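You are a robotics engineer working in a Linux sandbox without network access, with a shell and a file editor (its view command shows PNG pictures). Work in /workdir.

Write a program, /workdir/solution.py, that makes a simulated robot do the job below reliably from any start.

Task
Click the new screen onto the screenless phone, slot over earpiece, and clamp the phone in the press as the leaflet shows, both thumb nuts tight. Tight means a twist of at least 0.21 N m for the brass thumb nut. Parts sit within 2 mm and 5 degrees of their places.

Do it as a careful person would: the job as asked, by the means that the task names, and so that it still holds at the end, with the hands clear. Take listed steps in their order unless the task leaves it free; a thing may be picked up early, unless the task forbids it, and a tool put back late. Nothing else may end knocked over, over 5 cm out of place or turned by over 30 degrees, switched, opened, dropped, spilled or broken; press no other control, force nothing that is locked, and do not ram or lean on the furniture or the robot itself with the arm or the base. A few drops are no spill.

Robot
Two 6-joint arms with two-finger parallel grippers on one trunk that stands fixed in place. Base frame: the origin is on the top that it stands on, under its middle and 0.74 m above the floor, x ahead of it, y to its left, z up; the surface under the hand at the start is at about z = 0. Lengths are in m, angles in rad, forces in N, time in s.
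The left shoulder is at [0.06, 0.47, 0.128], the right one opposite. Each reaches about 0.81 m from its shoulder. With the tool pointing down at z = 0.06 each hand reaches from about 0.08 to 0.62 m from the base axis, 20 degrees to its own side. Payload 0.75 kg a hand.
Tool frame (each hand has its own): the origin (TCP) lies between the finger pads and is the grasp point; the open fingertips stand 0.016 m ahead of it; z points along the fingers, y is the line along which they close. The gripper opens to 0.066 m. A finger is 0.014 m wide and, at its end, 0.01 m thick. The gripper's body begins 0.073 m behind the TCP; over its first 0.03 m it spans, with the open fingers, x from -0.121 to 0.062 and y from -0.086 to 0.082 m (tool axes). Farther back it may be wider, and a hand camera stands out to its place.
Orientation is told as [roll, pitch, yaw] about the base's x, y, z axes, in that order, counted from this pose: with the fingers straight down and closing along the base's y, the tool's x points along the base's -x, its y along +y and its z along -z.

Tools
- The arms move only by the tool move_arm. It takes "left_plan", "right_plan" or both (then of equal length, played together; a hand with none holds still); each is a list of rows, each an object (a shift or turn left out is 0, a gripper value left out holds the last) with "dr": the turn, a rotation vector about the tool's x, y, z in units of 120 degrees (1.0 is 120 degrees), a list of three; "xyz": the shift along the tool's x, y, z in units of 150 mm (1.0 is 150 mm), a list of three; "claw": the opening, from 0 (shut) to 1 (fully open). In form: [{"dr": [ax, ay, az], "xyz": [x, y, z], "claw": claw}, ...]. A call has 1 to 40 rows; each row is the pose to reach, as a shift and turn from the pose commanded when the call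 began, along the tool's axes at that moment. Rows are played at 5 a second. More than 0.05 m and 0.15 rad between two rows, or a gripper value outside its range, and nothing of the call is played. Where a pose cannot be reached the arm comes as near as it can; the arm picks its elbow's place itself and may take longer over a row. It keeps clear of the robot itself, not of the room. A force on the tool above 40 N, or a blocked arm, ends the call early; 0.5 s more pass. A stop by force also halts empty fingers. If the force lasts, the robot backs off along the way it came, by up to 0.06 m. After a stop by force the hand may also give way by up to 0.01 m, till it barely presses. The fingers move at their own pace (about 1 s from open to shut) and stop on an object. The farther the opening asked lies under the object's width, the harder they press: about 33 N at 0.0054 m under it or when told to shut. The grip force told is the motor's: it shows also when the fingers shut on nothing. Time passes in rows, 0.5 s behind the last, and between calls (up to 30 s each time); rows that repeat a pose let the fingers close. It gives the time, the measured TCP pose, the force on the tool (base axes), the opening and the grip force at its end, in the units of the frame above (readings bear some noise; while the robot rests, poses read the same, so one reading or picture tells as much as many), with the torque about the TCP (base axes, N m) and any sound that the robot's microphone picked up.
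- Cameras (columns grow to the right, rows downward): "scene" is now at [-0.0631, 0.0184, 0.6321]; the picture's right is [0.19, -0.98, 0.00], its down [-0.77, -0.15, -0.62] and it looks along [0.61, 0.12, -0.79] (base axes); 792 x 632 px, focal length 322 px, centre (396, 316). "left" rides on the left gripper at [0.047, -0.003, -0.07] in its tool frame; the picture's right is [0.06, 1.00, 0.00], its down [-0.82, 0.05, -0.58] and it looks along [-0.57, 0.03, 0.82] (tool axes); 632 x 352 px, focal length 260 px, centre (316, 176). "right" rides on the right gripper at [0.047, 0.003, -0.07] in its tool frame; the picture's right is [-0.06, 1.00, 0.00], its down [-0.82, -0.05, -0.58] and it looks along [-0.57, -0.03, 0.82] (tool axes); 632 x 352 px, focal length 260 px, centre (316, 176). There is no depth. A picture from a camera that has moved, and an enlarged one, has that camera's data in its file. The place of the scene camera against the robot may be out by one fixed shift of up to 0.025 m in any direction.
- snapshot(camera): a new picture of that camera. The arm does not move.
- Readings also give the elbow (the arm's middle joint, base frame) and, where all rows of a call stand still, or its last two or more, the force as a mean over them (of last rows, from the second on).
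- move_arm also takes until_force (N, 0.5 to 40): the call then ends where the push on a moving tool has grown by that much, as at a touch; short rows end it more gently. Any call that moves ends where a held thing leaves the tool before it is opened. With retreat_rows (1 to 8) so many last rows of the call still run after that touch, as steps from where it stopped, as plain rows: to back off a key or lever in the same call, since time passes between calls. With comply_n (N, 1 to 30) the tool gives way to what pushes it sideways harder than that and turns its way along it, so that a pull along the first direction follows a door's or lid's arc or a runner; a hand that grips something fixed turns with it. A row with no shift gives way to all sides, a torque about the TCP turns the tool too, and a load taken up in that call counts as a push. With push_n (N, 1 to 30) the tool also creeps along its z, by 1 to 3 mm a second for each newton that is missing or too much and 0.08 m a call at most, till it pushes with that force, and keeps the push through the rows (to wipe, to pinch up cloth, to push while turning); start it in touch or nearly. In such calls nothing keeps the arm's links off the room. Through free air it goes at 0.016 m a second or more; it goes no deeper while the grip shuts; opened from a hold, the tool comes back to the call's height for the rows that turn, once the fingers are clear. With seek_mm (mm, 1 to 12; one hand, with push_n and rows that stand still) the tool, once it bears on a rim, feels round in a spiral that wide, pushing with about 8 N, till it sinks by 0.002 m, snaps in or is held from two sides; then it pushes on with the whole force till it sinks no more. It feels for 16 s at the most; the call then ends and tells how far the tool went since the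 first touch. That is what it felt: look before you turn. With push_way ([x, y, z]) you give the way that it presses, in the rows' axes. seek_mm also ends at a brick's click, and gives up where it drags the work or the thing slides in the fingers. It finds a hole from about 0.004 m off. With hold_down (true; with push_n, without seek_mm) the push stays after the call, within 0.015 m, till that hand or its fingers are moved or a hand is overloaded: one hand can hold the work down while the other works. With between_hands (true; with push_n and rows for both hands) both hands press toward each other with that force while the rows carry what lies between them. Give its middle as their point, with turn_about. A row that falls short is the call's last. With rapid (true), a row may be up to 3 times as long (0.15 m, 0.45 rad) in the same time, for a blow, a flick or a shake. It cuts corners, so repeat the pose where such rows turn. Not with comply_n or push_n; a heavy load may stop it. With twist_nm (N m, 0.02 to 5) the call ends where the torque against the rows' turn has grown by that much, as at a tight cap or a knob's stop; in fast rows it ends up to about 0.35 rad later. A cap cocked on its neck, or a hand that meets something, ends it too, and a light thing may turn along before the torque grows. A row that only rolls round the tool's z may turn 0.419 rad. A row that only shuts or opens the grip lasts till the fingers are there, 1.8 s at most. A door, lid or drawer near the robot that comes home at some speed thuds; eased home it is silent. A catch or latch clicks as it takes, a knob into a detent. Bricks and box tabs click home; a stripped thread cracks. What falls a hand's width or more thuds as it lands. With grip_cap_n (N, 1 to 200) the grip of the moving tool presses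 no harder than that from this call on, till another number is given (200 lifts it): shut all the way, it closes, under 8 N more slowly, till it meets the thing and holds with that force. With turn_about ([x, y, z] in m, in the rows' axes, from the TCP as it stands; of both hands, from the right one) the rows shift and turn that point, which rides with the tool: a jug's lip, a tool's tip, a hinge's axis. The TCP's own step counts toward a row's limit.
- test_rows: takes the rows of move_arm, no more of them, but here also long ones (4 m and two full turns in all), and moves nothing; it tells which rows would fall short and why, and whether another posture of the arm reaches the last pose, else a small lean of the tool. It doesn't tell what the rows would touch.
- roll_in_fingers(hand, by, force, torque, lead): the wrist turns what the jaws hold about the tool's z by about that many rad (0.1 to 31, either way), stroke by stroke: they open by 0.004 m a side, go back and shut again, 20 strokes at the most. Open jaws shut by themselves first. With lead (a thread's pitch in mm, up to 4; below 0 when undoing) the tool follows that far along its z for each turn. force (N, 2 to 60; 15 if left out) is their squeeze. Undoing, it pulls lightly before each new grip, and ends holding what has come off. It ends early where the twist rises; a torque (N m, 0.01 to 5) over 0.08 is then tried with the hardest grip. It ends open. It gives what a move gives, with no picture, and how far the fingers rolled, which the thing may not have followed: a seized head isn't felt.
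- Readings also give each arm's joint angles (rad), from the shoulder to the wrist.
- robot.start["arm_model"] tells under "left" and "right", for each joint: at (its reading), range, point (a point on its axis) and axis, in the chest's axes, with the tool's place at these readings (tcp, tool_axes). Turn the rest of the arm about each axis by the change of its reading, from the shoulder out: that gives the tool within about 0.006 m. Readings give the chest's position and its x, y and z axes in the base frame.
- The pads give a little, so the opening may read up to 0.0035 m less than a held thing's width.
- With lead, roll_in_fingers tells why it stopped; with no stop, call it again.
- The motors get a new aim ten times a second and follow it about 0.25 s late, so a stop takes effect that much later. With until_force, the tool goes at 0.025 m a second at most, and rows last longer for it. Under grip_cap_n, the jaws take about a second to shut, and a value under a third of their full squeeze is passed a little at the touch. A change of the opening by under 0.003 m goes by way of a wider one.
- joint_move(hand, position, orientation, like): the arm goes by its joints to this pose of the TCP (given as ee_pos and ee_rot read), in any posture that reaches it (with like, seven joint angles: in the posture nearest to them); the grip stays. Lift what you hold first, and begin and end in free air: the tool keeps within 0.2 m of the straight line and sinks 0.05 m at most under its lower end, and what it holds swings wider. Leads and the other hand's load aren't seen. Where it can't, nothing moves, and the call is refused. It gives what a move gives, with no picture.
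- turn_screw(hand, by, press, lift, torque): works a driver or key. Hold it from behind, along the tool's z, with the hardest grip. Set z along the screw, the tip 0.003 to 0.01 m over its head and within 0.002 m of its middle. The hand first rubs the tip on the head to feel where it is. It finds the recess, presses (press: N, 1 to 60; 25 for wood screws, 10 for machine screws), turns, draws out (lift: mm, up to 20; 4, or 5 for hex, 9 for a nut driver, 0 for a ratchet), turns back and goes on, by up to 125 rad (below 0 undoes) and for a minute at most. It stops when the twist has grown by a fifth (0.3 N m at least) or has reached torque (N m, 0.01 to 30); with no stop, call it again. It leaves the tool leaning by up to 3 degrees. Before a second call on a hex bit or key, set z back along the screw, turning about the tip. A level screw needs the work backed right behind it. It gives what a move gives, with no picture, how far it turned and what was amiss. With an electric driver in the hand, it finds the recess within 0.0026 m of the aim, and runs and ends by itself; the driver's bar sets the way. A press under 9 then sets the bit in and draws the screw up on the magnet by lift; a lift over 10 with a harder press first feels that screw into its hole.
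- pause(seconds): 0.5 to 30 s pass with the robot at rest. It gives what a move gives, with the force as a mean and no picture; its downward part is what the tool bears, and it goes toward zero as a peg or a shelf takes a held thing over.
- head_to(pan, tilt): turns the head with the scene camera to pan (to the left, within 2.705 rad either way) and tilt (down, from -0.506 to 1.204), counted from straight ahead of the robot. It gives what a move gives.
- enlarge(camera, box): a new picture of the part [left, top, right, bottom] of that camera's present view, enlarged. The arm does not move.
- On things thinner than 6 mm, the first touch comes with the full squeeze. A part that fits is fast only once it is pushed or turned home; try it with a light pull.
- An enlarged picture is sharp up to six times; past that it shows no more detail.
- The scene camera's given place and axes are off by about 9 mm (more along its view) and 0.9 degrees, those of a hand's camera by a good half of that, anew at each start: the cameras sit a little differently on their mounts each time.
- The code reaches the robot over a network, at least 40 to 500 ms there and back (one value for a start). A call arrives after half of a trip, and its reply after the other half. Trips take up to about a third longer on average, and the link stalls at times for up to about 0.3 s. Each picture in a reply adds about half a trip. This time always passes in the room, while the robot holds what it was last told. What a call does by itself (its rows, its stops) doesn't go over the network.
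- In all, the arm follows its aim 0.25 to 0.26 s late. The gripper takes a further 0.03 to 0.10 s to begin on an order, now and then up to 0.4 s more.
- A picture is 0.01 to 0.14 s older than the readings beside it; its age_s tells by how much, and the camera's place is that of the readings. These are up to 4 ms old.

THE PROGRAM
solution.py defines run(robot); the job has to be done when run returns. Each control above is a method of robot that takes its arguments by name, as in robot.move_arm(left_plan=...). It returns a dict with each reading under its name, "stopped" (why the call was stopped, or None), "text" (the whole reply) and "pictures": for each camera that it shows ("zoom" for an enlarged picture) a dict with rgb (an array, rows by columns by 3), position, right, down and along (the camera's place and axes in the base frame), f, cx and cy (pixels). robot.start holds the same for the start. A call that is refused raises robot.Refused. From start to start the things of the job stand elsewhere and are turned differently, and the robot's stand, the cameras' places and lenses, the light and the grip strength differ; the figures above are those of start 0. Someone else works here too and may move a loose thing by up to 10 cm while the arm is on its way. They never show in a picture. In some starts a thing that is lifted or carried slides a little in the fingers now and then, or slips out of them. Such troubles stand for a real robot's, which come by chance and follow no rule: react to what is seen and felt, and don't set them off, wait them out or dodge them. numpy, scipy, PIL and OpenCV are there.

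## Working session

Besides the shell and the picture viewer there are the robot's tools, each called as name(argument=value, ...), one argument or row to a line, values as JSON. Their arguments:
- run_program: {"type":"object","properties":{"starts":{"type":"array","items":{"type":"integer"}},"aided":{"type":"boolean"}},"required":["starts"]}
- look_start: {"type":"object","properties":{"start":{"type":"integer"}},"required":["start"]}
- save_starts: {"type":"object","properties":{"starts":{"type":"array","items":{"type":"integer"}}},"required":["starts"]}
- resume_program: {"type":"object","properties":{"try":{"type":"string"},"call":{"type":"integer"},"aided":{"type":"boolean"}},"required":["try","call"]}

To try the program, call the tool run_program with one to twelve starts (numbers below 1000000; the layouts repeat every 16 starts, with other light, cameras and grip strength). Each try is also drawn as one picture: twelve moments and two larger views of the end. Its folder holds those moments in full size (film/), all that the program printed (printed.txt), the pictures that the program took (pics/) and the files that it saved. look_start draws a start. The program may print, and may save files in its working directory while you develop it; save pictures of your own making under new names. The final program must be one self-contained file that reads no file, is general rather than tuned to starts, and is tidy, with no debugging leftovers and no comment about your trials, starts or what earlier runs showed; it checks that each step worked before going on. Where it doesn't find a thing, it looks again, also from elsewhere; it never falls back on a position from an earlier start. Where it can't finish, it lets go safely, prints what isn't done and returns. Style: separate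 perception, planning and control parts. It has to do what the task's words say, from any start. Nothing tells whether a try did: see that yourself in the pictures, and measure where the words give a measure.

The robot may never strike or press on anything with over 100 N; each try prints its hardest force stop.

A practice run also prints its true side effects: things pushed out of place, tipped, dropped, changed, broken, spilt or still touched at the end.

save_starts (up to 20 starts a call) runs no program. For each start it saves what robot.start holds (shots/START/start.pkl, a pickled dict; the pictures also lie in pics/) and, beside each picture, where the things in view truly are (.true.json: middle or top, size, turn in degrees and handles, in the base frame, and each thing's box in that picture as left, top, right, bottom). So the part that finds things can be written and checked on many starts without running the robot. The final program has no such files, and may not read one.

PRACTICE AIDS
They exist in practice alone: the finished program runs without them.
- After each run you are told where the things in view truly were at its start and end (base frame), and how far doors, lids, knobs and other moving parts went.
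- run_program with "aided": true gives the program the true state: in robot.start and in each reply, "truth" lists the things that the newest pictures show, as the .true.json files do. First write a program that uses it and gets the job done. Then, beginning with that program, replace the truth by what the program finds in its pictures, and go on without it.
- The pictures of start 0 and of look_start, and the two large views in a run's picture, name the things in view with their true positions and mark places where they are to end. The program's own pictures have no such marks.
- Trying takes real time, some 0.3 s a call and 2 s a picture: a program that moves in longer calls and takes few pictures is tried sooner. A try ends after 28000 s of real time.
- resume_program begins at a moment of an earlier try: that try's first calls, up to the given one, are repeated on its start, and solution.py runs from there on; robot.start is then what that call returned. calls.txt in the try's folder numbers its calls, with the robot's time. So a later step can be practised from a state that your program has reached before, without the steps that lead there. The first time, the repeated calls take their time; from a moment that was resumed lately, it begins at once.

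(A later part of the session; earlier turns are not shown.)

```bash
cd /workdir && ls && wc -l src/*.py && cat build.sh && cat src/f_plan.py
```

```text
build.sh
dev
pics
runs
shots
solution.py
src
src_029
src_031
src_035
src_036
src_038
src_040
src_044
start0
   224 src/a_head.py
   170 src/b_shapes.py
   378 src/c_vision.py
   338 src/d_bench.py
   347 src/e_control.py
   255 src/f_plan.py
   623 src/g_job.py
  2335 total
#!/bin/bash
# build.sh final | build.sh dev [RESUME tuple] [LAST] [experiment file]
cd /workdir
cat src/*.py > solution.py
if [ "$1" != final ]; then
  cat dev/debug.py >> solution.py
  echo "RESUME = ${2:-None}" >> solution.py; echo "LAST = ${3:-99}" >> solution.py
  [ -n "$4" ] && cat "$4" >> solution.py
fi
python3 -c "compile(open('/workdir/solution.py').read(),'s','exec')" && wc -l solution.py
# =============================================================================
# Planning
# =============================================================================

Move = namedtuple('Move', 'cost arm source grasp goal scrapes', defaults=[False])

# Of each part in the press: how high its underside lies when it is seated and when it enters its guide,
# and how high the things under the fingertips stand. Then how far the fingertips should reach below its
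# underside for a firm hold, how closely it must be lined up, and its weight (N).
Handling = namedtuple('Handling', 'seat entry ledge depth play weight')
HANDLING = {name: Handling(*np.array(sizes) * MM, weight) for name, sizes, weight in [
    ('mould', (14.0, 61.0, 14.0, 3.0, 1.0), 1.0), ('phone', (22.0, 26.0, 14.0, 4.5, 0.85), 0.8),
    ('screen', (28.5, 29.5, 28.7, 6.5, 0.6), 0.2), ('pad', (29.5, 61.0, 29.5, 3.5, 1.0), 1.1),
    ('plate', (37.5, 61.0, 37.5, 2.5, 1.0), 3.0), ('nut', (55.0, 61.0, 47.5, -2.0, 0.9), 0.7)]}
PLATE_TOP = 47.5 * MM
LONGEST_STRETCH, TABLE_FRONT = 0.59, 0.53
TIP_CORNERS = FINGER_TIP + np.array([[-4.8, 0, 0], [4.8, 0, 0]]) * MM
FINGER_PAD = FINGER_TIP - (0, 0, 4 * MM)
WHEEL_MIDDLE = np.array([0, 0, 9.9]) * MM


def opening_for(part):
    return min(part.shape.width + 14 * MM, FULL_GAP)


def tool_over(yaw, lean, height, centre=FINGER_TIP):
    """The tool's pose with a point of it over the origin, and with the fingertips at a height."""
    turn = flat(0, 0, 0, yaw) @ DOWN @ pose(turn=(0, lean, 0))
    return shifted(turn, (*-apply(turn, centre)[:2], height - apply(turn, TIP_CORNERS)[:, 2].min()))


def grasp_pose(part, yaw, lean, along, depth):
    """The tool's pose in a part's axes. A nut is held on the wrist's own axis."""
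    return shifted(tool_over(yaw, lean, -depth, FINGER_TIP * (part.shape.symmetry > 0, 1, 1)), (along, 0, 0))


def is_upset(part):
    """Whether this is a nut that lies on its rim or on its back."""
    return not part.shape.symmetry and tilt_of(part.world) > 45 * DEG


def alike(part, T):
    """All poses in which a part lies just as it does at T."""
    return [T @ flat(0, 0, 0, yaw) for yaw in np.arange(0, 2 * np.pi - 0.01, part.shape.symmetry or 15 * DEG)]


def cloud(shape, spacing=7 * MM):
    """Points all over a shape's solids."""
    points = []
    for corners in shape.corners:
        for k, a in enumerate(corners):
            points += [np.linspace(a, b, int(norm(a - b) / spacing) + 2) for b in corners[:k]]
    return np.unique((np.vstack(points) / (3 * MM)).round(), axis=0) * 3 * MM


def finger_sweep(part, margin):
    """Points on the fingers all along their way from open to shut on a part, in the tool's axes."""
    return np.array([(x, k * (gap / 2 + y), FINGER_TIP[2] - h)
                     for gap in np.linspace(part.shape.width, opening_for(part), 3) for k in (-1, 1)
                     for h in np.array([0, 8, 16, 28, 40]) * MM for y in (0.1 * h, 2.8 * MM + 0.45 * h + margin)
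                     for x in np.linspace(TIP_CORNERS[0, 0] - 0.35 * h - margin, TIP_CORNERS[1, 0] + 0.22 * h + margin, 4)])


class Planner:
    """Chooses the arm and the grasp that take a part from where it is to where it belongs."""

    LEANS = np.array([0, 5, -5, 10, -10, 15, -15, 20, -20, 25, -25, 30, -30]) * DEG
    TIPS = np.array([(32, -52), (-46, 36), (25, -40), (-30, 32), (12, -45), (-15, 36), (0, -50), (0, 0)]) * DEG

    def __init__(self, bench, arms):
        self.bench, self.arms = bench, arms
        self.body_points = cloud(gripper_shape())

    def reach_cost(self, arm, T):
        stretch = arm.chain.stretch(raised(T, max(TRAVEL_HEIGHT - T[2, 3], 0)))
        roll = abs(arm.chain.guess(T)[ROLL])
        if stretch > LONGEST_STRETCH or roll > 2.8:
            return np.inf
        near_leaflet = apply(T, self.body_points[::20])[:, 0].max() - 0.5
        return 80 * max(stretch - 0.56, 0) + 0.3 * roll + 30 * max(near_leaflet, 0)

    @staticmethod
    def joints_allow(arm, T):
        for target in (T, raised(T, max(TRAVEL_HEIGHT - T[2, 3], 0))):
            q = arm.chain.inverse(target)
            inside = np.all((q > arm.chain.limits[:, 0] + 0.08) & (q < arm.chain.limits[:, 1] - 0.08))
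            if not inside or q[PITCH] < 0.3 or norm(between(arm.chain.pose(q), target)) > 1e-4:
                return False
        return True

    def crowding(self, part, T):
        """The cost of the gripper's body coming near the things other than a part."""
        room = self.bench.room(apply(T, self.body_points), [part])
        return max(6 - room / MM, 0) ** 2 / 5 if room > 0 else np.inf

    def moves(self, part, goals):
        """The possible moves with the firmest hold, the cheapest first, as far as reach can tell."""
        found = []
        alongs = {'phone': [0, 15, -15, 30, -30], 'screen': [0, 15, -15, 30, -30], 'nut': [0]}.get(part.name, [0, 12, -12])
        sources = alike(part, part.world)
        yaws = (0, np.pi) if part.shape.symmetry > np.pi else (0,)
        for arm, yaw, lean, along in product(self.arms, yaws, self.LEANS, alongs):
            grasp = grasp_pose(part, yaw, lean, along * MM, HANDLING[part.name].depth)
            starts = sorted((self.reach_cost(arm, T @ grasp), k) for k, T in enumerate(sources))[:12]
            if starts[0][0] < np.inf:
                ends = sorted((self.reach_cost(arm, T @ grasp), k) for k, T in enumerate(goals))[:2]
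                awkward = 0.08 * abs(lean) / DEG + 0.06 * abs(along)
                found += [Move(awkward + a + b, arm, sources[k], grasp, goals[j]) for a, k in starts for b, j in ends]
        return sorted((move for move in found if move.cost < np.inf), key=lambda move: move.cost)

    def rise_for(self, part, points):
        """How far points must rise to be above all things but a part."""
        return (self.bench.ground(points, [part]) - points[:, 2]).max()

    def fitted(self, part, move, sweeps):
        """The move with the fingertips no deeper than what lies under them allows. It is void if too little is held then."""
        rise, wide_rise = (self.rise_for(part, apply(move.source @ move.grasp, sweep)) / move.source[2, 2] for sweep in sweeps)
        if part.shape.top + HANDLING[part.name].depth - rise < min(0.7 * part.shape.top, 4.5 * MM):
            return move._replace(cost=np.inf)
        cost = move.cost + 0.1 * (max(rise, 0) + max(wide_rise, 0)) / MM
        return move._replace(grasp=raised(move.grasp, max(rise, 0)), cost=cost, scrapes=rise > -1.2 * MM)

    def best(self, part, goals, avoid=()):
        """The best move that the joints allow and that leaves room for the fingers and the gripper, or None."""
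        best, sweeps = Move(np.inf, *[None] * 4), [finger_sweep(part, margin * MM) for margin in (1.5, 6)]
        for move in self.moves(part, goals)[:400]:
            if move.cost >= best.cost:
                break
            move = self.fitted(part, move, sweeps)
            start, end = move.source @ move.grasp, move.goal @ move.grasp
            if move.cost < best.cost and self.joints_allow(move.arm, start) and self.joints_allow(move.arm, end):
                cost = move.cost + self.crowding(part, start) + self.crowding(part, end)
                cost += 1.5 * sum(norm(between(start, tried) * (1, 1, 1, 0.05, 0.05, 0.05)) < 6 * MM for tried in avoid)
                if cost < best.cost:
                    best = move._replace(cost=cost)
        return best if best.cost < np.inf else None

    def ways_out(self, part, without):
        """Level shifts, the shortest first, that take a part past everything to flat ground with room for the fingers."""
        sole, lengths = apply(part.world, part.shape.sole(1.5 * MM)), np.arange(1, 41) * 5 * MM
        strips = [(x * MM, k * (part.shape.width / 2 + y * MM), 0) for x in (-20, 0, 20) for y in (10, 20) for k in (-1, 1)]
        berth = apply(level_over(part, 0), np.vstack([part.shape.sole(-4 * MM), strips]))
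        highest = np.maximum(sole[:, 2], self.bench.ground(sole, without)) + 1 * MM
        found = []
        for angle in yaw_of(part.world) + np.arange(24) * 15 * DEG:
            shifts = lengths[:, None] * (np.cos(angle), np.sin(angle), 0)
            under, round_about = (self.bench.ground((points + shifts[:, None]).reshape(-1, 3), without).reshape(len(shifts), -1)
                                  for points in (sole, berth))
            passes = np.logical_and.accumulate((under <= highest).all(axis=1) & (berth[:, 0].max() + shifts[:, 0] < TABLE_FRONT))
            ends = (np.ptp(round_about, axis=1) < 0.5 * MM) & (round_about.max(axis=1) < 5 * MM) & (lengths > 18 * MM)
            found += list(shifts[passes & ends][:1])
        return sorted(found, key=norm)

    def drag(self, part, goals):
        """The arm, the tool's pose and the shift that drag a part free, pushing no nut aside if possible. Or None."""
        lying = part.local
        starts = self.approaches(flat(*apply(lying, (0, 0, part.shape.top)), yaw_of(lying)))
        for without in ([part], [part] + [nut for nut in self.bench.nuts if nut not in self.bench.stack]):
            options = []
            for shift in self.ways_out(part, without)[:10]:
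                hands = [(arm, T) for arm, T in starts
                         if self.reach_cost(arm, shifted(T, shift)) < np.inf and self.joints_allow(arm, shifted(T, shift))]
                if hands and len(options) < 4:
                    part.local = shifted(level_over(part, 3 * MM), shift)
                    move = self.best(part, goals)
                    part.local = lying
                    options.append((25 * norm(shift) + (8 if move is None else move.cost), *hands[0], shift))
            if options:
                return min(options, key=lambda option: option[0])[1:]
        return None

    def bare_spots(self, shape, side):
        """Level poses on the bare table within reach of both arms, those toward a side (y) first."""
        spots = [flat(x, y, 0, yaw) for x in np.arange(0.12, 0.25, 0.02) for y in np.arange(-0.2, 0.21, 0.04)
                 for yaw in ((np.pi / 2, np.pi / 3, 2 * np.pi / 3) if shape.symmetry else (0,))]
        return sorted((T for T in spots if self.bench.is_bare(T, shape)), key=lambda T: norm(T[:2, 3] - (0.17, side)))

    def relay(self, part, goals):
        """A move to a bare spot from which the other arm can go on, or None."""
        moves = (self.best(part, alike(part, spot)) for spot in self.bare_spots(part.shape, 0.3 * goals[0][1, 3])[:4])
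        return next((move for move in moves if move is not None), None)

    def cost_at(self, arm, part, T):
        """The cost of a far leaning tool's pose by reach, by room and by how awkward it is for the wrist."""
        cost = self.reach_cost(arm, T)
        if cost == np.inf or not self.joints_allow(arm, T):
            return np.inf
        q = arm.chain.inverse(T)
        return cost + self.crowding(part, T) + 2 * max(abs(q[FOREARM]) - 0.9, 0) + 3 * max(0.8 - q[PITCH], 0)

    def tipping(self, nut):
        """A move that tips a nut from its back to its rim, or from its rim upright, by leaning the hand over. Or None."""
        axis, middle = nut.world[:3, 2], apply(nut.world, WHEEL_MIDDLE)
        yaws = np.arctan2(axis[1], axis[0]) + np.arange(12) * 30 * DEG
        sweeps, options = [finger_sweep(nut, margin * MM) for margin in (1.5, 5)], []
        for yaw, (first, then) in product(yaws, self.TIPS):
            start = shifted(tool_over(yaw, first, middle[2] - 5 * MM, FINGER_PAD), middle * (1, 1, 0))
            rise, wide_rise = (self.rise_for(nut, apply(start, sweep)) for sweep in sweeps)
            grasp = inv(nut.world) @ raised(start, max(rise + 2 * MM, 0))
            left = tilt_of(tool_over(0, then, 0) @ inv(grasp))
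            if abs(start[:3, 1] @ axis) < 0.2 and rise < 2.5 * MM:
                cost = 0.03 * max(left / DEG - 20, 0) + 6 * (left > 62 * DEG) + 6 * (left > 106 * DEG) + 0.1 * max(wide_rise, 0) / MM
                options += [(cost + self.cost_at(arm, nut, nut.world @ grasp), arm, grasp, then) for arm in self.arms]
        best, spots = Move(np.inf, *[None] * 4), self.bare_spots(nut.shape, middle[1])[:36:2]
        for cost, arm, grasp, lean in sorted(options, key=lambda option: option[0])[:8]:
            for spot, yaw in product(spots if cost < best.cost else (), yaws):
                goal = spot @ tool_over(yaw, lean, 0, FINGER_PAD) @ inv(grasp)
                goal = raised(goal, -nut.shape.lowest(goal))
                again = shifted(tool_over(yaw, 0, 10 * MM), spot[:3, 3])
                total = cost + self.reach_cost(arm, again) + 3 * norm(spot[:2, 3] - middle[:2])
                if total < best.cost:
                    total += self.cost_at(arm, nut, goal @ grasp)
                    best = min(best, Move(total, arm, nut.world, grasp, goal), key=lambda move: move.cost)
        return best if best.cost < np.inf else None

    def approaches(self, spot, centre=FINGER_TIP):
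        """Arms and tool poses with the fingertips at a level pose, the easiest first."""
        options = []
        for arm, yaw, lean in product(self.arms, np.arange(0, 360, 30) * DEG, self.LEANS):
            T = spot @ tool_over(yaw, lean, 0, centre)
            options.append((self.reach_cost(arm, T) + 0.08 * abs(lean) / DEG + 1.2 * abs(np.sin(yaw)), arm, T))
        options = sorted((option for option in options if option[0] < np.inf), key=lambda option: option[0])[:16]
        options = [(cost + self.crowding(None, T), arm, T) for cost, arm, T in options if self.joints_allow(arm, T)]
        return [option[1:] for option in sorted(options, key=lambda option: option[0]) if option[0] < np.inf]

    def staging(self, arm, part, entry):
        """Poses that take a held part over open ground to beside the press, where a fall does the least harm."""
        x, y, _ = (part.world - self.bench.press.world)[:3, 3]
        beyond = x > 0 and abs(y) < 0.1 + part.shape.length / 2
        for beside in ([85 * MM, 45 * MM] if beyond else []) + [max(-85 * MM, 0.2 - entry[0, 3])]:
            stage = shifted(entry, (beside, 0, 0))
            corner = shifted(stage, (0, np.clip((part.world - entry)[1, 3], -0.19, 0.19), 0))
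            way = [T for T in (corner, stage) if self.reach_cost(arm, T @ inv(part.local)) < np.inf]
            if way and way[-1] is stage:
                return way
        return [stage]

    def touch(self, part, x, y):
        """The arm and the tool's pose with which shut fingers press on a point of a part's top."""
        options = self.approaches(flat(*apply(part.world, (x, y, part.shape.top)), yaw_of(part.world)))
        demand(options, 'the %s is out of reach' % part.name)
        return options[0]

    def lookouts(self, x, y):
        """Arms and tool poses, from two sides at most, from which a hand's camera looks down on a spot."""
        options = self.approaches(flat(x, y, 0.15, 0), centre=(-0.05, 0, 0.16))
        return options[:1] + [option for option in options if option[1][:3, 0] @ options[0][1][:3, 0] < 0.6][:1]

    def turner(self, nut):
        """The arm that reaches a nut best with an upright hand, and that hand's pose in mid-stroke."""
        T = flat(*nut.world[:2, 3], PLATE_TOP, 0) @ grasp_pose(nut, 0, 0, 0, -6.5 * MM)
        arm = min(self.arms, key=lambda arm: arm.chain.stretch(T))
        return arm, T @ pose(turn=(0, 0, -arm.chain.clockwise * arm.chain.guess(T)[ROLL]))
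```

```bash
cd /workdir && cat src/g_job.py
```

```text
# =============================================================================
# The job
# =============================================================================

def offset_from(seat, part):
    """How a part lies against the nearest of the poses that are as good as its seat."""
    return min((between(T, part.world) for T in alike(part, seat)), key=lambda off: abs(off[5]))


def is_near(part, seat):
    off = offset_from(seat, part)
    return norm(off[:2]) < 10 * MM and norm(off[3:]) < 15 * DEG


def is_slab(part):
    """Whether a part goes over both studs."""
    return part.shape.length > 2 * STUD_X


def sits(part, seat):
    off = offset_from(seat, part)
    if not part.shape.symmetry:
        return norm(off[:2]) < 1.6 * MM and -10 * MM < off[2] < 2 * MM and norm(off[3:5]) < 8 * DEG
    level = norm(off[3:5] * (0.6 if is_slab(part) else 1, 1)) < 2 * DEG
    return norm(off[:2]) < 1.6 * MM and -3.5 * MM < off[2] < 2 * MM and level and abs(off[5]) < 3 * DEG


class Handler:
    """Picks parts up and puts them down, with one arm at a time."""

    ATTEMPTS = 16
    CARRY_HEIGHT = 48 * MM
    SPOTS = [(0.3, 0.3), (0.3, -0.3), (0.14, 0.2), (0.14, -0.2), (0.44, 0.16), (0.44, -0.16), (0.24, 0.0),
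             (0.44, 0.44), (0.44, -0.44), (0.0, 0.24), (0.0, -0.24)]

    def __init__(self, arms, bench, planner, clicked):
        self.arms, self.bench, self.planner, self.clicked = arms, bench, planner, clicked

    def make_room_for(self, arm):
        for other in self.arms:
            if other is not arm:
                other.park()

    def locate(self, part):
        """Find a part anew: with the arms out of the way, else from above where it was last, else all over the bench."""
        bench = self.bench
        self.make_room_for(None)
        bench.new_overview()
        if bench.find(part, fallen=True):
            return
        for x, y in [part.world[:2, 3]] + self.SPOTS:
            for arm, place in self.planner.lookouts(x, y):
                self.make_room_for(arm)
                arm.travel(place, claw=1.0)
                if bench.find(part, arm.picture(), (x - 0.13, x + 0.13, y - 0.13, y + 0.13), fallen=True):
                    return
        raise Trouble('the %s is not to be seen' % part.name)

    # ----- picking up -----

    def look_at_loose(self, arm, part, wide):
        demand(self.bench.sight_part(arm, part, wide), 'the %s is not where it was' % part.name)

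    def pick(self, part, move):
        arm = move.arm
        part.local = move.source
        over = (22 * MM if is_upset(part) else part.shape.top - apply(move.grasp, TIP_CORNERS)[:, 2].min()) + 7 * MM
        across = (part.world @ move.grasp)[:3, 1]
        along = np.cross(across, (0, 0, 1)) / np.hypot(*across[:2])
        up = np.cross(along, across)

        def target(height):
            return shifted(part.world @ move.grasp, height * up)

        def bring_to(height, sideways, upward, tries):
            scales = np.array([along * (0.3 if part.shape.symmetry else 1), across, up * sideways / upward])

            def miss(q):
                T = arm.true_pose(q)
                return np.r_[scales @ apply(T - target(height), FINGER_TIP), between(target(0), T)[3:] * (0.11, 0.04, 0.04)]
            arm.settle(miss, lambda m: np.abs(m).max() < sideways, tries)

        self.make_room_for(arm)
        arm.travel(raised(target(0), 60 * MM), claw=opening_for(part) / FULL_GAP)
        self.look_at_loose(arm, part, wide=True)
        arm.go(target(over))
        self.look_at_loose(arm, part, wide=False)
        bring_to(over, max((opening_for(part) - part.shape.width) / 2 - 2.2 * MM, 1.3 * MM) / 1.5, 4 * MM, 5)
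        last = 1.5 * MM * move.scrapes
        arm.go(target(last), stride=5 * MM)
        demand((arm.hand.world - target(last))[2, 3] < 4.5 * MM, 'the fingers find no room beside the %s' % part.name)
        bring_to(last, 1.8 * MM, (1.5 if move.scrapes else 1) * MM, 3)
        if move.scrapes:
            arm.sink((arm.hand.world - target(0))[2, 3] + 2 * MM, rest=False)
        arm.grip(0)
        demand(self.holds(arm, part), 'the fingers missed the %s' % part.name)
        part.attach(arm.hand)
        arm.load = HANDLING[part.name].weight

    @staticmethod
    def holds(arm, part):
        return -5 * MM < arm.gap - part.shape.width < 2 * MM

    @staticmethod
    def overhang(part):
        """How far the fingertips reach below a held part."""
        return -apply(inv(part.local), TIP_CORNERS)[:, 2].min()

    def carry(self, arm, part, *places):
        """Take a held part by way of poses: low over the bench, and above the studs."""
        points = np.vstack([apply(part.local, cloud(part.shape, 15 * MM)), FINGER_TIP, *arm.hand.shape.corners])

        def lack(T):
            x, y, z = apply(inv(self.bench.press.world) @ T, points).T
            away = np.hypot(np.maximum(np.abs(x) - STUD_X, 0), y)
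            return (np.clip(STUD_TOP + 50 * MM - away, self.CARRY_HEIGHT, STUD_TOP + 14 * MM) - z).max()

        arm.travel(*(place @ inv(part.local) for place in places), lack=lack)

    # ----- putting down -----

    def look_at_held(self, arm, part, wide=False):
        demand(self.holds(arm, part), 'the %s slipped' % part.name)
        demand(self.bench.sight_stack(arm, part, wide), 'the %s is not to be seen in the hand' % part.name)

    def look_at_placed(self, arm, part, wide=False):
        demand(self.bench.sight_stack(arm, part, wide), 'the %s is not to be seen in the press' % part.name)

    def bring_over(self, arm, part, entry):
        """Bring a held part over its place in the press. The grip is checked before the part passes the studs."""
        def hand(height, beside=0.0):
            return shifted(entry(), (beside, 0, height)) @ inv(part.local)

        if norm(between(entry(), part.world) * (1, 1, 0, 0.05, 0.05, 0.05)) < 15 * MM:
            arm.go(raised(arm.hand.world, max(entry()[2, 3] - part.world[2, 3], 0) + 8 * MM))
        else:
            self.carry(arm, part, *self.planner.staging(arm, part, raised(entry(), max(55 * MM - entry()[2, 3], 0))))
            demand(self.holds(arm, part) and self.bench.sight_held(arm, part), 'the %s slipped' % part.name)
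            arm.go(hand(14 * MM, (part.world - entry())[0, 3]), hand(14 * MM))
        self.look_at_held(arm, part, wide=True)
        arm.go(hand(4 * MM))

    def line_up(self, arm, part, entry):
        """Hold the part a little above its entry, so that sinking by the shoulder brings it there."""
        ends = np.array([[-0.42, 0, 0], [0.42, 0, 0]]) * part.shape.length * (part.shape.symmetry > 0)

        def miss(q):
            held = arm.true_pose(q) @ part.local
            above = held[2, 3] - entry()[2, 3]
            off = apply(arm.true_pose(arm.by_shoulder(q, -above)) @ part.local, ends) - apply(entry(), ends)
            return np.r_[off[:, :2].ravel(), 0.3 * (above - 4 * MM), 0.03 * held[:2, 2]]

        def within(share):
            return lambda m: max(norm(m[:2]), norm(m[2:4]), *np.abs(m[4:])) < share * HANDLING[part.name].play

        for lap in range(4):
            arm.settle(miss, within(1.0 if lap else 1.3), 6)
            self.look_at_held(arm, part)
            if within(1.15 + 0.1 * lap)(miss(arm.q)):
                return
        demand(within(2)(miss(arm.q)), 'the %s does not line up' % part.name)

    def enter(self, arm, part, entry, end):
        """Start a held part into its guide, if it has one, on its way down to the pose end(). After a miss, aim against it."""
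        ends, lead = [[-0.42 * part.shape.length, 0, 0], [0.42 * part.shape.length, 0, 0]], np.zeros(3)
        guided = (entry() - end())[2, 3] > 3 * MM
        for attempt in range(4):
            self.line_up(arm, part, lambda: shifted(entry(), lead))
            misses = []
            for most in (12 * MM, 5 * MM) if guided else (12 * MM,):
                arm.sink(min(part.world[2, 3] - end()[2, 3] + 0.5 * MM, most))
                if guided:
                    self.look_at_held(arm, part)
                misses.append((part.world - entry())[:3, 3] * (1, 1, 0))
                if guided and apply(part.world, ends)[:, 2].max() < entry()[2, 3] - 1.5 * MM:
                    return
            if not guided and norm(misses[0]) < (1.2 + 0.3 * attempt ** 2) * MM:
                return
            lead = np.clip(lead - (0.6 if guided else 0.3) * misses[0], -1 * MM, 1 * MM)
            arm.go(shifted(entry(), lead + (0, 0, 4 * MM)) @ inv(part.local))
        raise Trouble('the %s does not go in' % part.name)

    def slide_down(self, arm, part, end):
        """Lower a part along its guide. Where it binds, set it straight and go on."""
        def miss(q):
            off = between(end(), arm.true_pose(q) @ part.local)
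            return np.r_[off[:2], 0.05 * off[3:]]

        for attempt in range(4):
            if part.world[2, 3] < end()[2, 3] + 2.5 * MM:
                return
            if attempt:
                arm.follow([arm.q], 30 * MM)
                self.look_at_held(arm, part)
                arm.settle(miss, lambda m: np.abs(m).max() < 0.6 * MM, 3)
            arm.go(raised(end(), -0.5 * MM) @ inv(part.local), stride=6 * MM)

    @staticmethod
    def let_go(arm, part):
        part.attach(None)
        arm.grip(arm.gap + 7 * MM)
        arm.load = 0.0
        arm.go(raised(arm.hand.world, 35 * MM))

    def place(self, arm, part, seat):
        """Put a held part in the press, as far down as the fingertips can follow it."""
        sizes = HANDLING[part.name]

        def no_lower_than(height):
            return raised(seat(), max(height, sizes.ledge + 1 * MM + self.overhang(part)) - sizes.seat)

        entry, end = partial(no_lower_than, sizes.entry), partial(no_lower_than, sizes.seat)
        self.bring_over(arm, part, entry)
        self.enter(arm, part, entry, end)
        self.slide_down(arm, part, end)
        self.let_go(arm, part)
        part.local = raised(part.local, max(sizes.seat - part.world[2, 3], -10 * MM))
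        self.look_at_placed(arm, part)

    def set_down(self, arm, part, place):
        """Lay a held part on the bench."""
        place = raised(place, max(-apply(place @ inv(part.local), TIP_CORNERS)[:, 2].min(), -2 * MM))
        self.carry(arm, part, raised(place, 15 * MM))
        arm.go(place @ inv(part.local), stride=4 * MM)
        self.let_go(arm, part)

    def back_out(self, part, source):
        """After a trouble: put the part back if it is still held, and leave the hands empty."""
        for arm in self.arms:
            if part.rides_on(arm.hand) and arm.gap > 10 * MM:
                try:
                    self.set_down(arm, part, source)
                except Trouble as trouble:
                    print('While putting the %s back: %s.' % (part.name, trouble))
        self.bench.forget(part)
        for arm in self.arms:
            arm.load = 0.0
            if not arm.parked:
                arm.grip(max(opening_for(part), arm.gap))

    # ----- pressing -----

    def hover(self, part, arm, T):
        """Bring shut fingers just over the pose T, in which they touch a part in the press."""
        self.make_room_for(arm)
        arm.travel(raised(T, 15 * MM), claw=0.0)
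        self.look_at_placed(arm, part)
        arm.go(raised(T, 3 * MM))
        arm.settle(lambda q: (arm.true_pose(q) - T)[:2, 3], lambda m: norm(m) < 3 * MM, 2)

    def press_on(self, part, along, done):
        """Press on a part in the press with shut fingers, and then harder unless done() holds."""
        arm, T = self.planner.touch(part, along, 0)
        self.hover(part, arm, T)
        for depth in (10 * MM, 13 * MM):
            arm.sink(depth, rest=False)
            if done():
                break
        arm.go(raised(T, 30 * MM))
        self.look_at_placed(arm, part)

    def press_home(self, part, seat):
        """Press on the higher end of a slab that hangs on the studs."""
        for gently in (True, False):
            if sits(part, seat) or norm((part.world - seat)[:2, 3]) > 3 * MM or part.world[2, 3] > STUD_TOP - 5 * MM:
                return
            self.press_on(part, 45 * MM * np.clip(part.world[2, 0] / (2 * DEG), -1, 1), lambda: gently)

    def slide_home(self, screen, seat):
        """Slide a screen that lies a little off on the phone to its place: by its middle, or by an end if it is turned."""
        for _ in range(4):
            off = between(seat, screen.world)
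            if self.clicked() or sits(screen, seat) or not is_near(screen, seat) or abs(off[2]) > 4 * MM:
                return
            spots = np.array([(x * MM, 0, screen.shape.top) for x in ((-42, 42) if abs(off[5]) > 2 * DEG else (0,))])
            shifts = (apply(seat, spots) - apply(screen.world, spots)) * (1, 1, 0)
            k = np.linalg.norm(shifts, axis=1).argmax()
            arm, T = self.planner.touch(screen, spots[k, 0], 0)
            self.hover(screen, arm, T)
            arm.wipe(shifts[k] * (1 + 3 * MM / max(norm(shifts[k]), 1 * MM)), 2.7)
            arm.go(raised(arm.hand.world, 30 * MM))
            screen.local = shifted(screen.local, shifts[k] / len(spots))
            self.look_at_placed(arm, screen, wide=True)

    def see_home(self, part, seat):
        """Help a part that is nearly in its place. Tells whether it sits then."""
        if is_slab(part):
            self.press_home(part, seat)
        elif part is self.bench.screen:
            self.slide_home(part, seat)
        return sits(part, seat) or (part is self.bench.screen and self.clicked())

    # ----- parts that have gone astray -----

    def inspect(self, part, seat):
        """Take a close look at a part that has been found anew."""
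        arm, T = self.planner.touch(part, 0, 0)
        self.make_room_for(arm)
        arm.travel(raised(T, 40 * MM), claw=opening_for(part) / FULL_GAP)
        seen = self.bench.sight_fallen(arm, part)
        demand(seen or not is_near(part, seat), 'the %s is not to be seen in the press' % part.name)

    def drag(self, part, arm, T, shift):
        """Drag a part by pressing on its middle with shut fingers."""
        self.make_room_for(arm)
        arm.travel(raised(T, 25 * MM), claw=0.0)
        arm.go(raised(T, 3 * MM + 10 * MM * tilt_of(part.world)))
        arm.wipe(shift * (1 + 12 * MM / norm(shift)), 2.5 + HANDLING[part.name].weight)
        arm.go(raised(arm.hand.world, 30 * MM))

    # ----- whole moves -----

    def put_aside(self, part, move):
        demand(move is not None, 'the %s is out of reach' % part.name)
        self.pick(part, move)
        self.set_down(move.arm, part, move.goal)

    def attempt(self, part, seat, missed):
        """One try at bringing a part to its seat, or into a state from which it gets there. Tells whether it sits."""
        goals = alike(part, seat())
        move = None if is_upset(part) else self.planner.best(part, goals, avoid=missed)
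        hard = move is None or len(missed) >= (1 if tilt_of(part.world) > 2 * DEG else 2)
        drag = self.planner.drag(part, goals) if hard and part.shape.symmetry and not self.lies_well(part, move) else None
        if drag is not None:
            missed.clear()
            self.drag(part, *drag)
        elif move is not None:
            missed.append(move.source @ move.grasp)
            self.pick(part, move)
            missed.clear()
            turn = inv(seat()) @ move.goal
            self.place(move.arm, part, lambda: seat() @ turn)
            return self.see_home(part, seat())
        else:
            self.put_aside(part, self.planner.tipping(part) if is_upset(part) else self.planner.relay(part, goals))
        self.bench.forget(part)
        return False

    def lies_well(self, part, move):
        """Whether a part can be taken as it lies, though no arm reaches both it and its seat."""
        return move is None and self.planner.best(part, [part.world]) is not None and tilt_of(part.world) < 2 * DEG

    def install(self, part, seat):
        """Bring a part to the pose seat(). After a trouble, begin again from wherever it has got to."""
        missed = []
        for _ in range(self.ATTEMPTS):
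            lost = part not in self.bench.known
            if lost:
                self.locate(part)
            source = part.world
            try:
                if lost:
                    self.inspect(part, seat())
                if self.see_home(part, seat()) or self.attempt(part, seat, missed):
                    self.bench.stack.append(part)
                    return
            except Trouble as trouble:
                print('Trying again: %s.' % trouble)
                self.back_out(part, source)
        raise Trouble('the %s does not come to its place' % part.name)


class Turner:
    """Runs the nuts down their studs and tightens them, by strokes of the wrist."""

    STROKE, STEP, FINE_STEP = 4.7, 0.27, 0.08
    LAPS = 2 * [1.2] + [0.4] + 21 * [0.8] + 20 * [1.6]
    WRIST_STIFFNESS, WRIST_PLAY = 8.5, 0.006
    BEARING, TIGHT, FIRM = 0.17, 0.28, 0.345
    ROOM, SEEN_DOWN = 0.6 * MM, 2.5 * MM
    OPENING = 38 * MM

    def __init__(self, bench, planner, handler):
        self.bench, self.planner, self.handler, self.clicked = bench, planner, handler, handler.clicked

    def on_stud(self, k, height):
        return level_over(self.bench.press, height) @ pose((k * STUD_X, 0, 0))

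    def stand_upright(self, nut, height):
        nut.local = self.on_stud(np.sign(apply(inv(self.bench.press.world), nut.world[:3, 3])[0]), height)

    def seen_height(self, arm, nut):
        """How high the pictures show a nut above the plate."""
        counted = nut.local
        for _ in range(3):
            if self.bench.sight_nut(arm, nut):
                height, nut.local = nut.world[2, 3] - PLATE_TOP, counted
                return height
            arm.go(raised(arm.hand.world, 12 * MM) @ pose(turn=(0, 0, 0.4)))
        raise Trouble('a nut is not on its stud')

    def centre_on(self, arm, nut, tolerance):
        """Set the wrist's own axis on the nut's, however the wrist is rolled."""
        goal = apply(self.planner.turner(nut)[1], (0, 0, 13 * MM))

        def miss(q):
            T = arm.true_pose(q * (np.arange(6) != ROLL))
            return np.r_[(apply(T, (0, 0, 13 * MM)) - goal) * (1, 1, 0.5), 0.04 * T[:2, 2]]

        arm.settle(miss, lambda m: np.abs(m).max() < tolerance, 4)

    def go_to(self, nut, look):
        """Bring open fingers round a nut on its stud."""
        arm, T = self.planner.turner(nut)
        if norm((arm.hand.world - T)[:3, 3]) > 5 * MM:
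            self.handler.make_room_for(arm)
            arm.travel(raised(T, 25 * MM), claw=40 * MM / FULL_GAP)
            if look:
                self.seen_height(arm, nut)
            arm.go(raised(T, 20 * MM), T, stride=7 * MM)
        self.centre_on(arm, nut, 0.9 * MM)
        return arm

    def take_hold(self, arm, nut):
        arm.grip(0)
        demand(self.handler.holds(arm, nut), 'the fingers missed a nut')

    def twist(self, arm):
        """The twist on the nut, from the wrist's reading and from how far it trails its aim."""
        return (arm.reply[arm.side + '_torque'][2] + self.WRIST_STIFFNESS * (arm.roll_lag - self.WRIST_PLAY)) / 2

    def spin(self, arm, nut, angle):
        """Turn a free nut, clockwise or back. Tells whether it ran all the way."""
        count = int(np.ceil(abs(angle) / self.STROKE))
        end, free = angle / count / 2, True
        for _ in range(count):
            if free:
                arm.roll_to(-end, self.OPENING)
                self.centre_on(arm, nut, 1.3 * MM)
                self.take_hold(arm, nut)
                free = arm.roll_to(end, twist_nm=0.2 if angle > 0 else 0.7)
                nut.local = raised(nut.local, -(arm.wound + end) * THREAD_LEAD)
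        arm.roll_to(0, self.OPENING)
        return free

    def run_down(self, nut):
        """Run a nut that lies on its thread down until it is just short of the plate."""
        start = HANDLING['nut'].seat
        self.stand_upright(nut, start if nut.world[2, 3] > start - 2 * MM else nut.world[2, 3])
        for lap in range(4):
            arm = self.go_to(nut, look=not lap)
            free = self.spin(arm, nut, max(nut.world[2, 3] - PLATE_TOP - self.ROOM, 0.1 * MM) / THREAD_LEAD)
            height = self.seen_height(arm, nut)
            if height < self.SEEN_DOWN:
                self.stand_upright(nut, PLATE_TOP + self.ROOM)
                return
            self.stand_upright(nut, PLATE_TOP + height - 1.2 * MM)
            if not free:
                self.spin(self.go_to(nut, look=False), nut, -np.pi)
        raise Trouble('a nut does not run down')

    def turn_on(self, nut, angle, look):
        """Turn a nut on in steps, in fine ones once it bears, and no further if the screen pops. Gives the last twist."""
        arm = self.go_to(nut, look)
        aim, twist, most = -angle / 2, 0.0, 0.0
        arm.roll_to(aim)
        self.take_hold(arm, nut)
        held = self.clicked()
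        while most < self.FIRM and aim < angle / 2 + (0.5 if most > self.BEARING else -0.1) and self.clicked() >= held:
            aim += self.FINE_STEP if most > self.BEARING else min(self.STEP, angle / 2 - aim)
            arm.roll_to(aim)
            twist = self.twist(arm)
            most = max(most, twist)
        if most > self.BEARING:
            arm.roll_to(arm.wound)
        arm.grip(self.OPENING)
        return twist

    def tighten(self, nuts):
        """Turn the nuts by turns until each withstands the twist after the other.

        A nut that gets ahead tips the plate, and the screen pops. Then the other one catches up first.
        """
        nut, ahead, tight, look = nuts[0], None, 0, False
        for visit, lap in enumerate(self.LAPS):
            held = self.clicked()
            try:
                twist = self.turn_on(nut, lap, look or visit % 16 > 13)
                tight, look = tight + 1 if twist > self.TIGHT else 0, False
            except Trouble as trouble:
                print('Trying again: %s.' % trouble)
                self.handler.make_room_for(None)
                tight, look = 0, True
            if tight == 3:
                return
            ahead = None if self.clicked() or tight else nut if held else ahead
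            nut = next(other for other in nuts if other is not (ahead or nut))
        raise Trouble('a nut does not come tight')

    def loosen(self, nuts):
        for nut in 2 * nuts:
            self.spin(self.go_to(nut, look=False), nut, -1.2)


class Job:
    """The steps of the leaflet."""

    def __init__(self, robot):
        self.robot, self.sounds = robot, []
        self.arms = [Arm(robot, side, self.sounds) for side in ('left', 'right')]
        self.bench = Bench(robot, self.arms)
        self.planner = Planner(self.bench, self.arms)
        self.handler = Handler(self.arms, self.bench, self.planner, self.clicked)
        self.turner = Turner(self.bench, self.planner, self.handler)

    def get_ready(self):
        bench = self.bench
        self.handler.make_room_for(None)
        bench.survey()
        x, y = bench.press.world[:2, 3]
        for arm, beside, height in [(self.arms[0], 0.13, 0.16), (self.arms[1], -0.13, 0.16), (self.arms[0], 0.09, 0.2)]:
            self.handler.make_room_for(arm)
            arm.travel(flat(x, y + beside, height, -np.sign(beside) * np.pi / 2) @ DOWN)
            if bench.align_with_arm(arm):
                return
        raise Trouble('the hand cameras do not find the press')

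    def lay_on(self, part, below, turn=0.0):
        self.handler.install(part, lambda: level_over(below, HANDLING[part.name].seat) @ flat(0, 0, 0, turn))

    def fit_mould(self):
        self.lay_on(self.bench.mould, self.bench.press)

    def fit_phone(self):
        """The earpiece goes to the left, as on the leaflet."""
        mould = self.bench.mould
        self.lay_on(self.bench.phone, mould, 0 if np.sin(yaw_of(mould.world)) < 0 else np.pi)

    def lay_screen(self):
        self.lay_on(self.bench.screen, self.bench.phone)

    def clicked(self):
        return [sound for sound in self.sounds if sound in ('snap', 'pop')][-1:] == ['snap']

    def click_screen(self):
        screen = self.bench.screen
        for _ in range(3):
            try:
                for along in (0, 35 * MM, -35 * MM):
                    self.handler.press_on(screen, along, self.clicked)
                    if self.clicked():
                        return
            except Trouble as trouble:
                print('While pressing on the screen: %s.' % trouble)
            if self.clicked():
                return
            print('Trying again: the screen does not click.')
            self.bench.forget(screen)
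            self.lay_screen()
        raise Trouble('the screen does not click')

    def fit_pad(self):
        self.lay_on(self.bench.pad, self.bench.press)

    def fit_plate(self):
        self.lay_on(self.bench.plate, self.bench.press)

    def pair_nuts(self):
        """Each nut with the stud that it is brought to most easily."""
        for nut in self.bench.nuts:
            if nut not in self.bench.known:
                self.handler.locate(nut)

        def cost(nut, k):
            move = self.planner.best(nut, alike(nut, self.turner.on_stud(k, HANDLING['nut'].seat)))
            return 20 if move is None else move.cost

        return min((list(zip(self.bench.nuts, sides)) for sides in ((1, -1), (-1, 1))),
                   key=lambda pairs: sum(cost(*pair) for pair in pairs))

    def fit_nut(self, nut, k):
        for _ in range(3):
            self.handler.install(nut, lambda: self.turner.on_stud(k, HANDLING['nut'].seat))
            try:
                return self.turner.run_down(nut)
            except Trouble as trouble:
                print('Trying again: %s.' % trouble)
                self.handler.back_out(nut, nut.world)
        raise Trouble('a nut does not run down')

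    def fit_nuts(self):
        for nut, k in self.pair_nuts():
            self.fit_nut(nut, k)

    def tighten_nuts(self):
        """Uneven pressure can unclick the screen. Then it is pressed on anew."""
        nuts = [body for body in reversed(self.bench.stack) if body in self.bench.nuts]
        self.turner.tighten(nuts)
        for _ in range(2):
            if not self.clicked():
                print('Trying again: the screen has come loose.')
                self.turner.loosen(nuts)
                self.turner.tighten(nuts[::-1])
        demand(self.clicked(), 'the screen has come loose')

    def steps(self):
        return [('look at the bench', self.get_ready), ('put the mould on the studs', self.fit_mould),
                ('lay the phone in the mould', self.fit_phone), ('lay the screen on the phone', self.lay_screen),
                ('click the screen on', self.click_screen), ('lay the pad on', self.fit_pad),
                ('lay the plate on', self.fit_plate), ('run the nuts down', self.fit_nuts),
                ('tighten the nuts', self.tighten_nuts)]

    def withdraw(self):
        """Open the fingers and take the hands away."""
        for arm in self.arms:
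            try:
                if not arm.parked:
                    arm.grip(max(arm.gap + 7 * MM, 40 * MM))
                arm.park()
            except Trouble as trouble:
                print('While withdrawing: %s.' % trouble)


def run(robot):
    job = Job(robot)
    steps = job.steps()
    for k, (_, step) in enumerate(steps):
        try:
            step()
        except Trouble as trouble:
            print('Stopped: %s. Not done: %s.' % (trouble, ', '.join(name for name, _ in steps[k:])))
            break
    job.withdraw()
```

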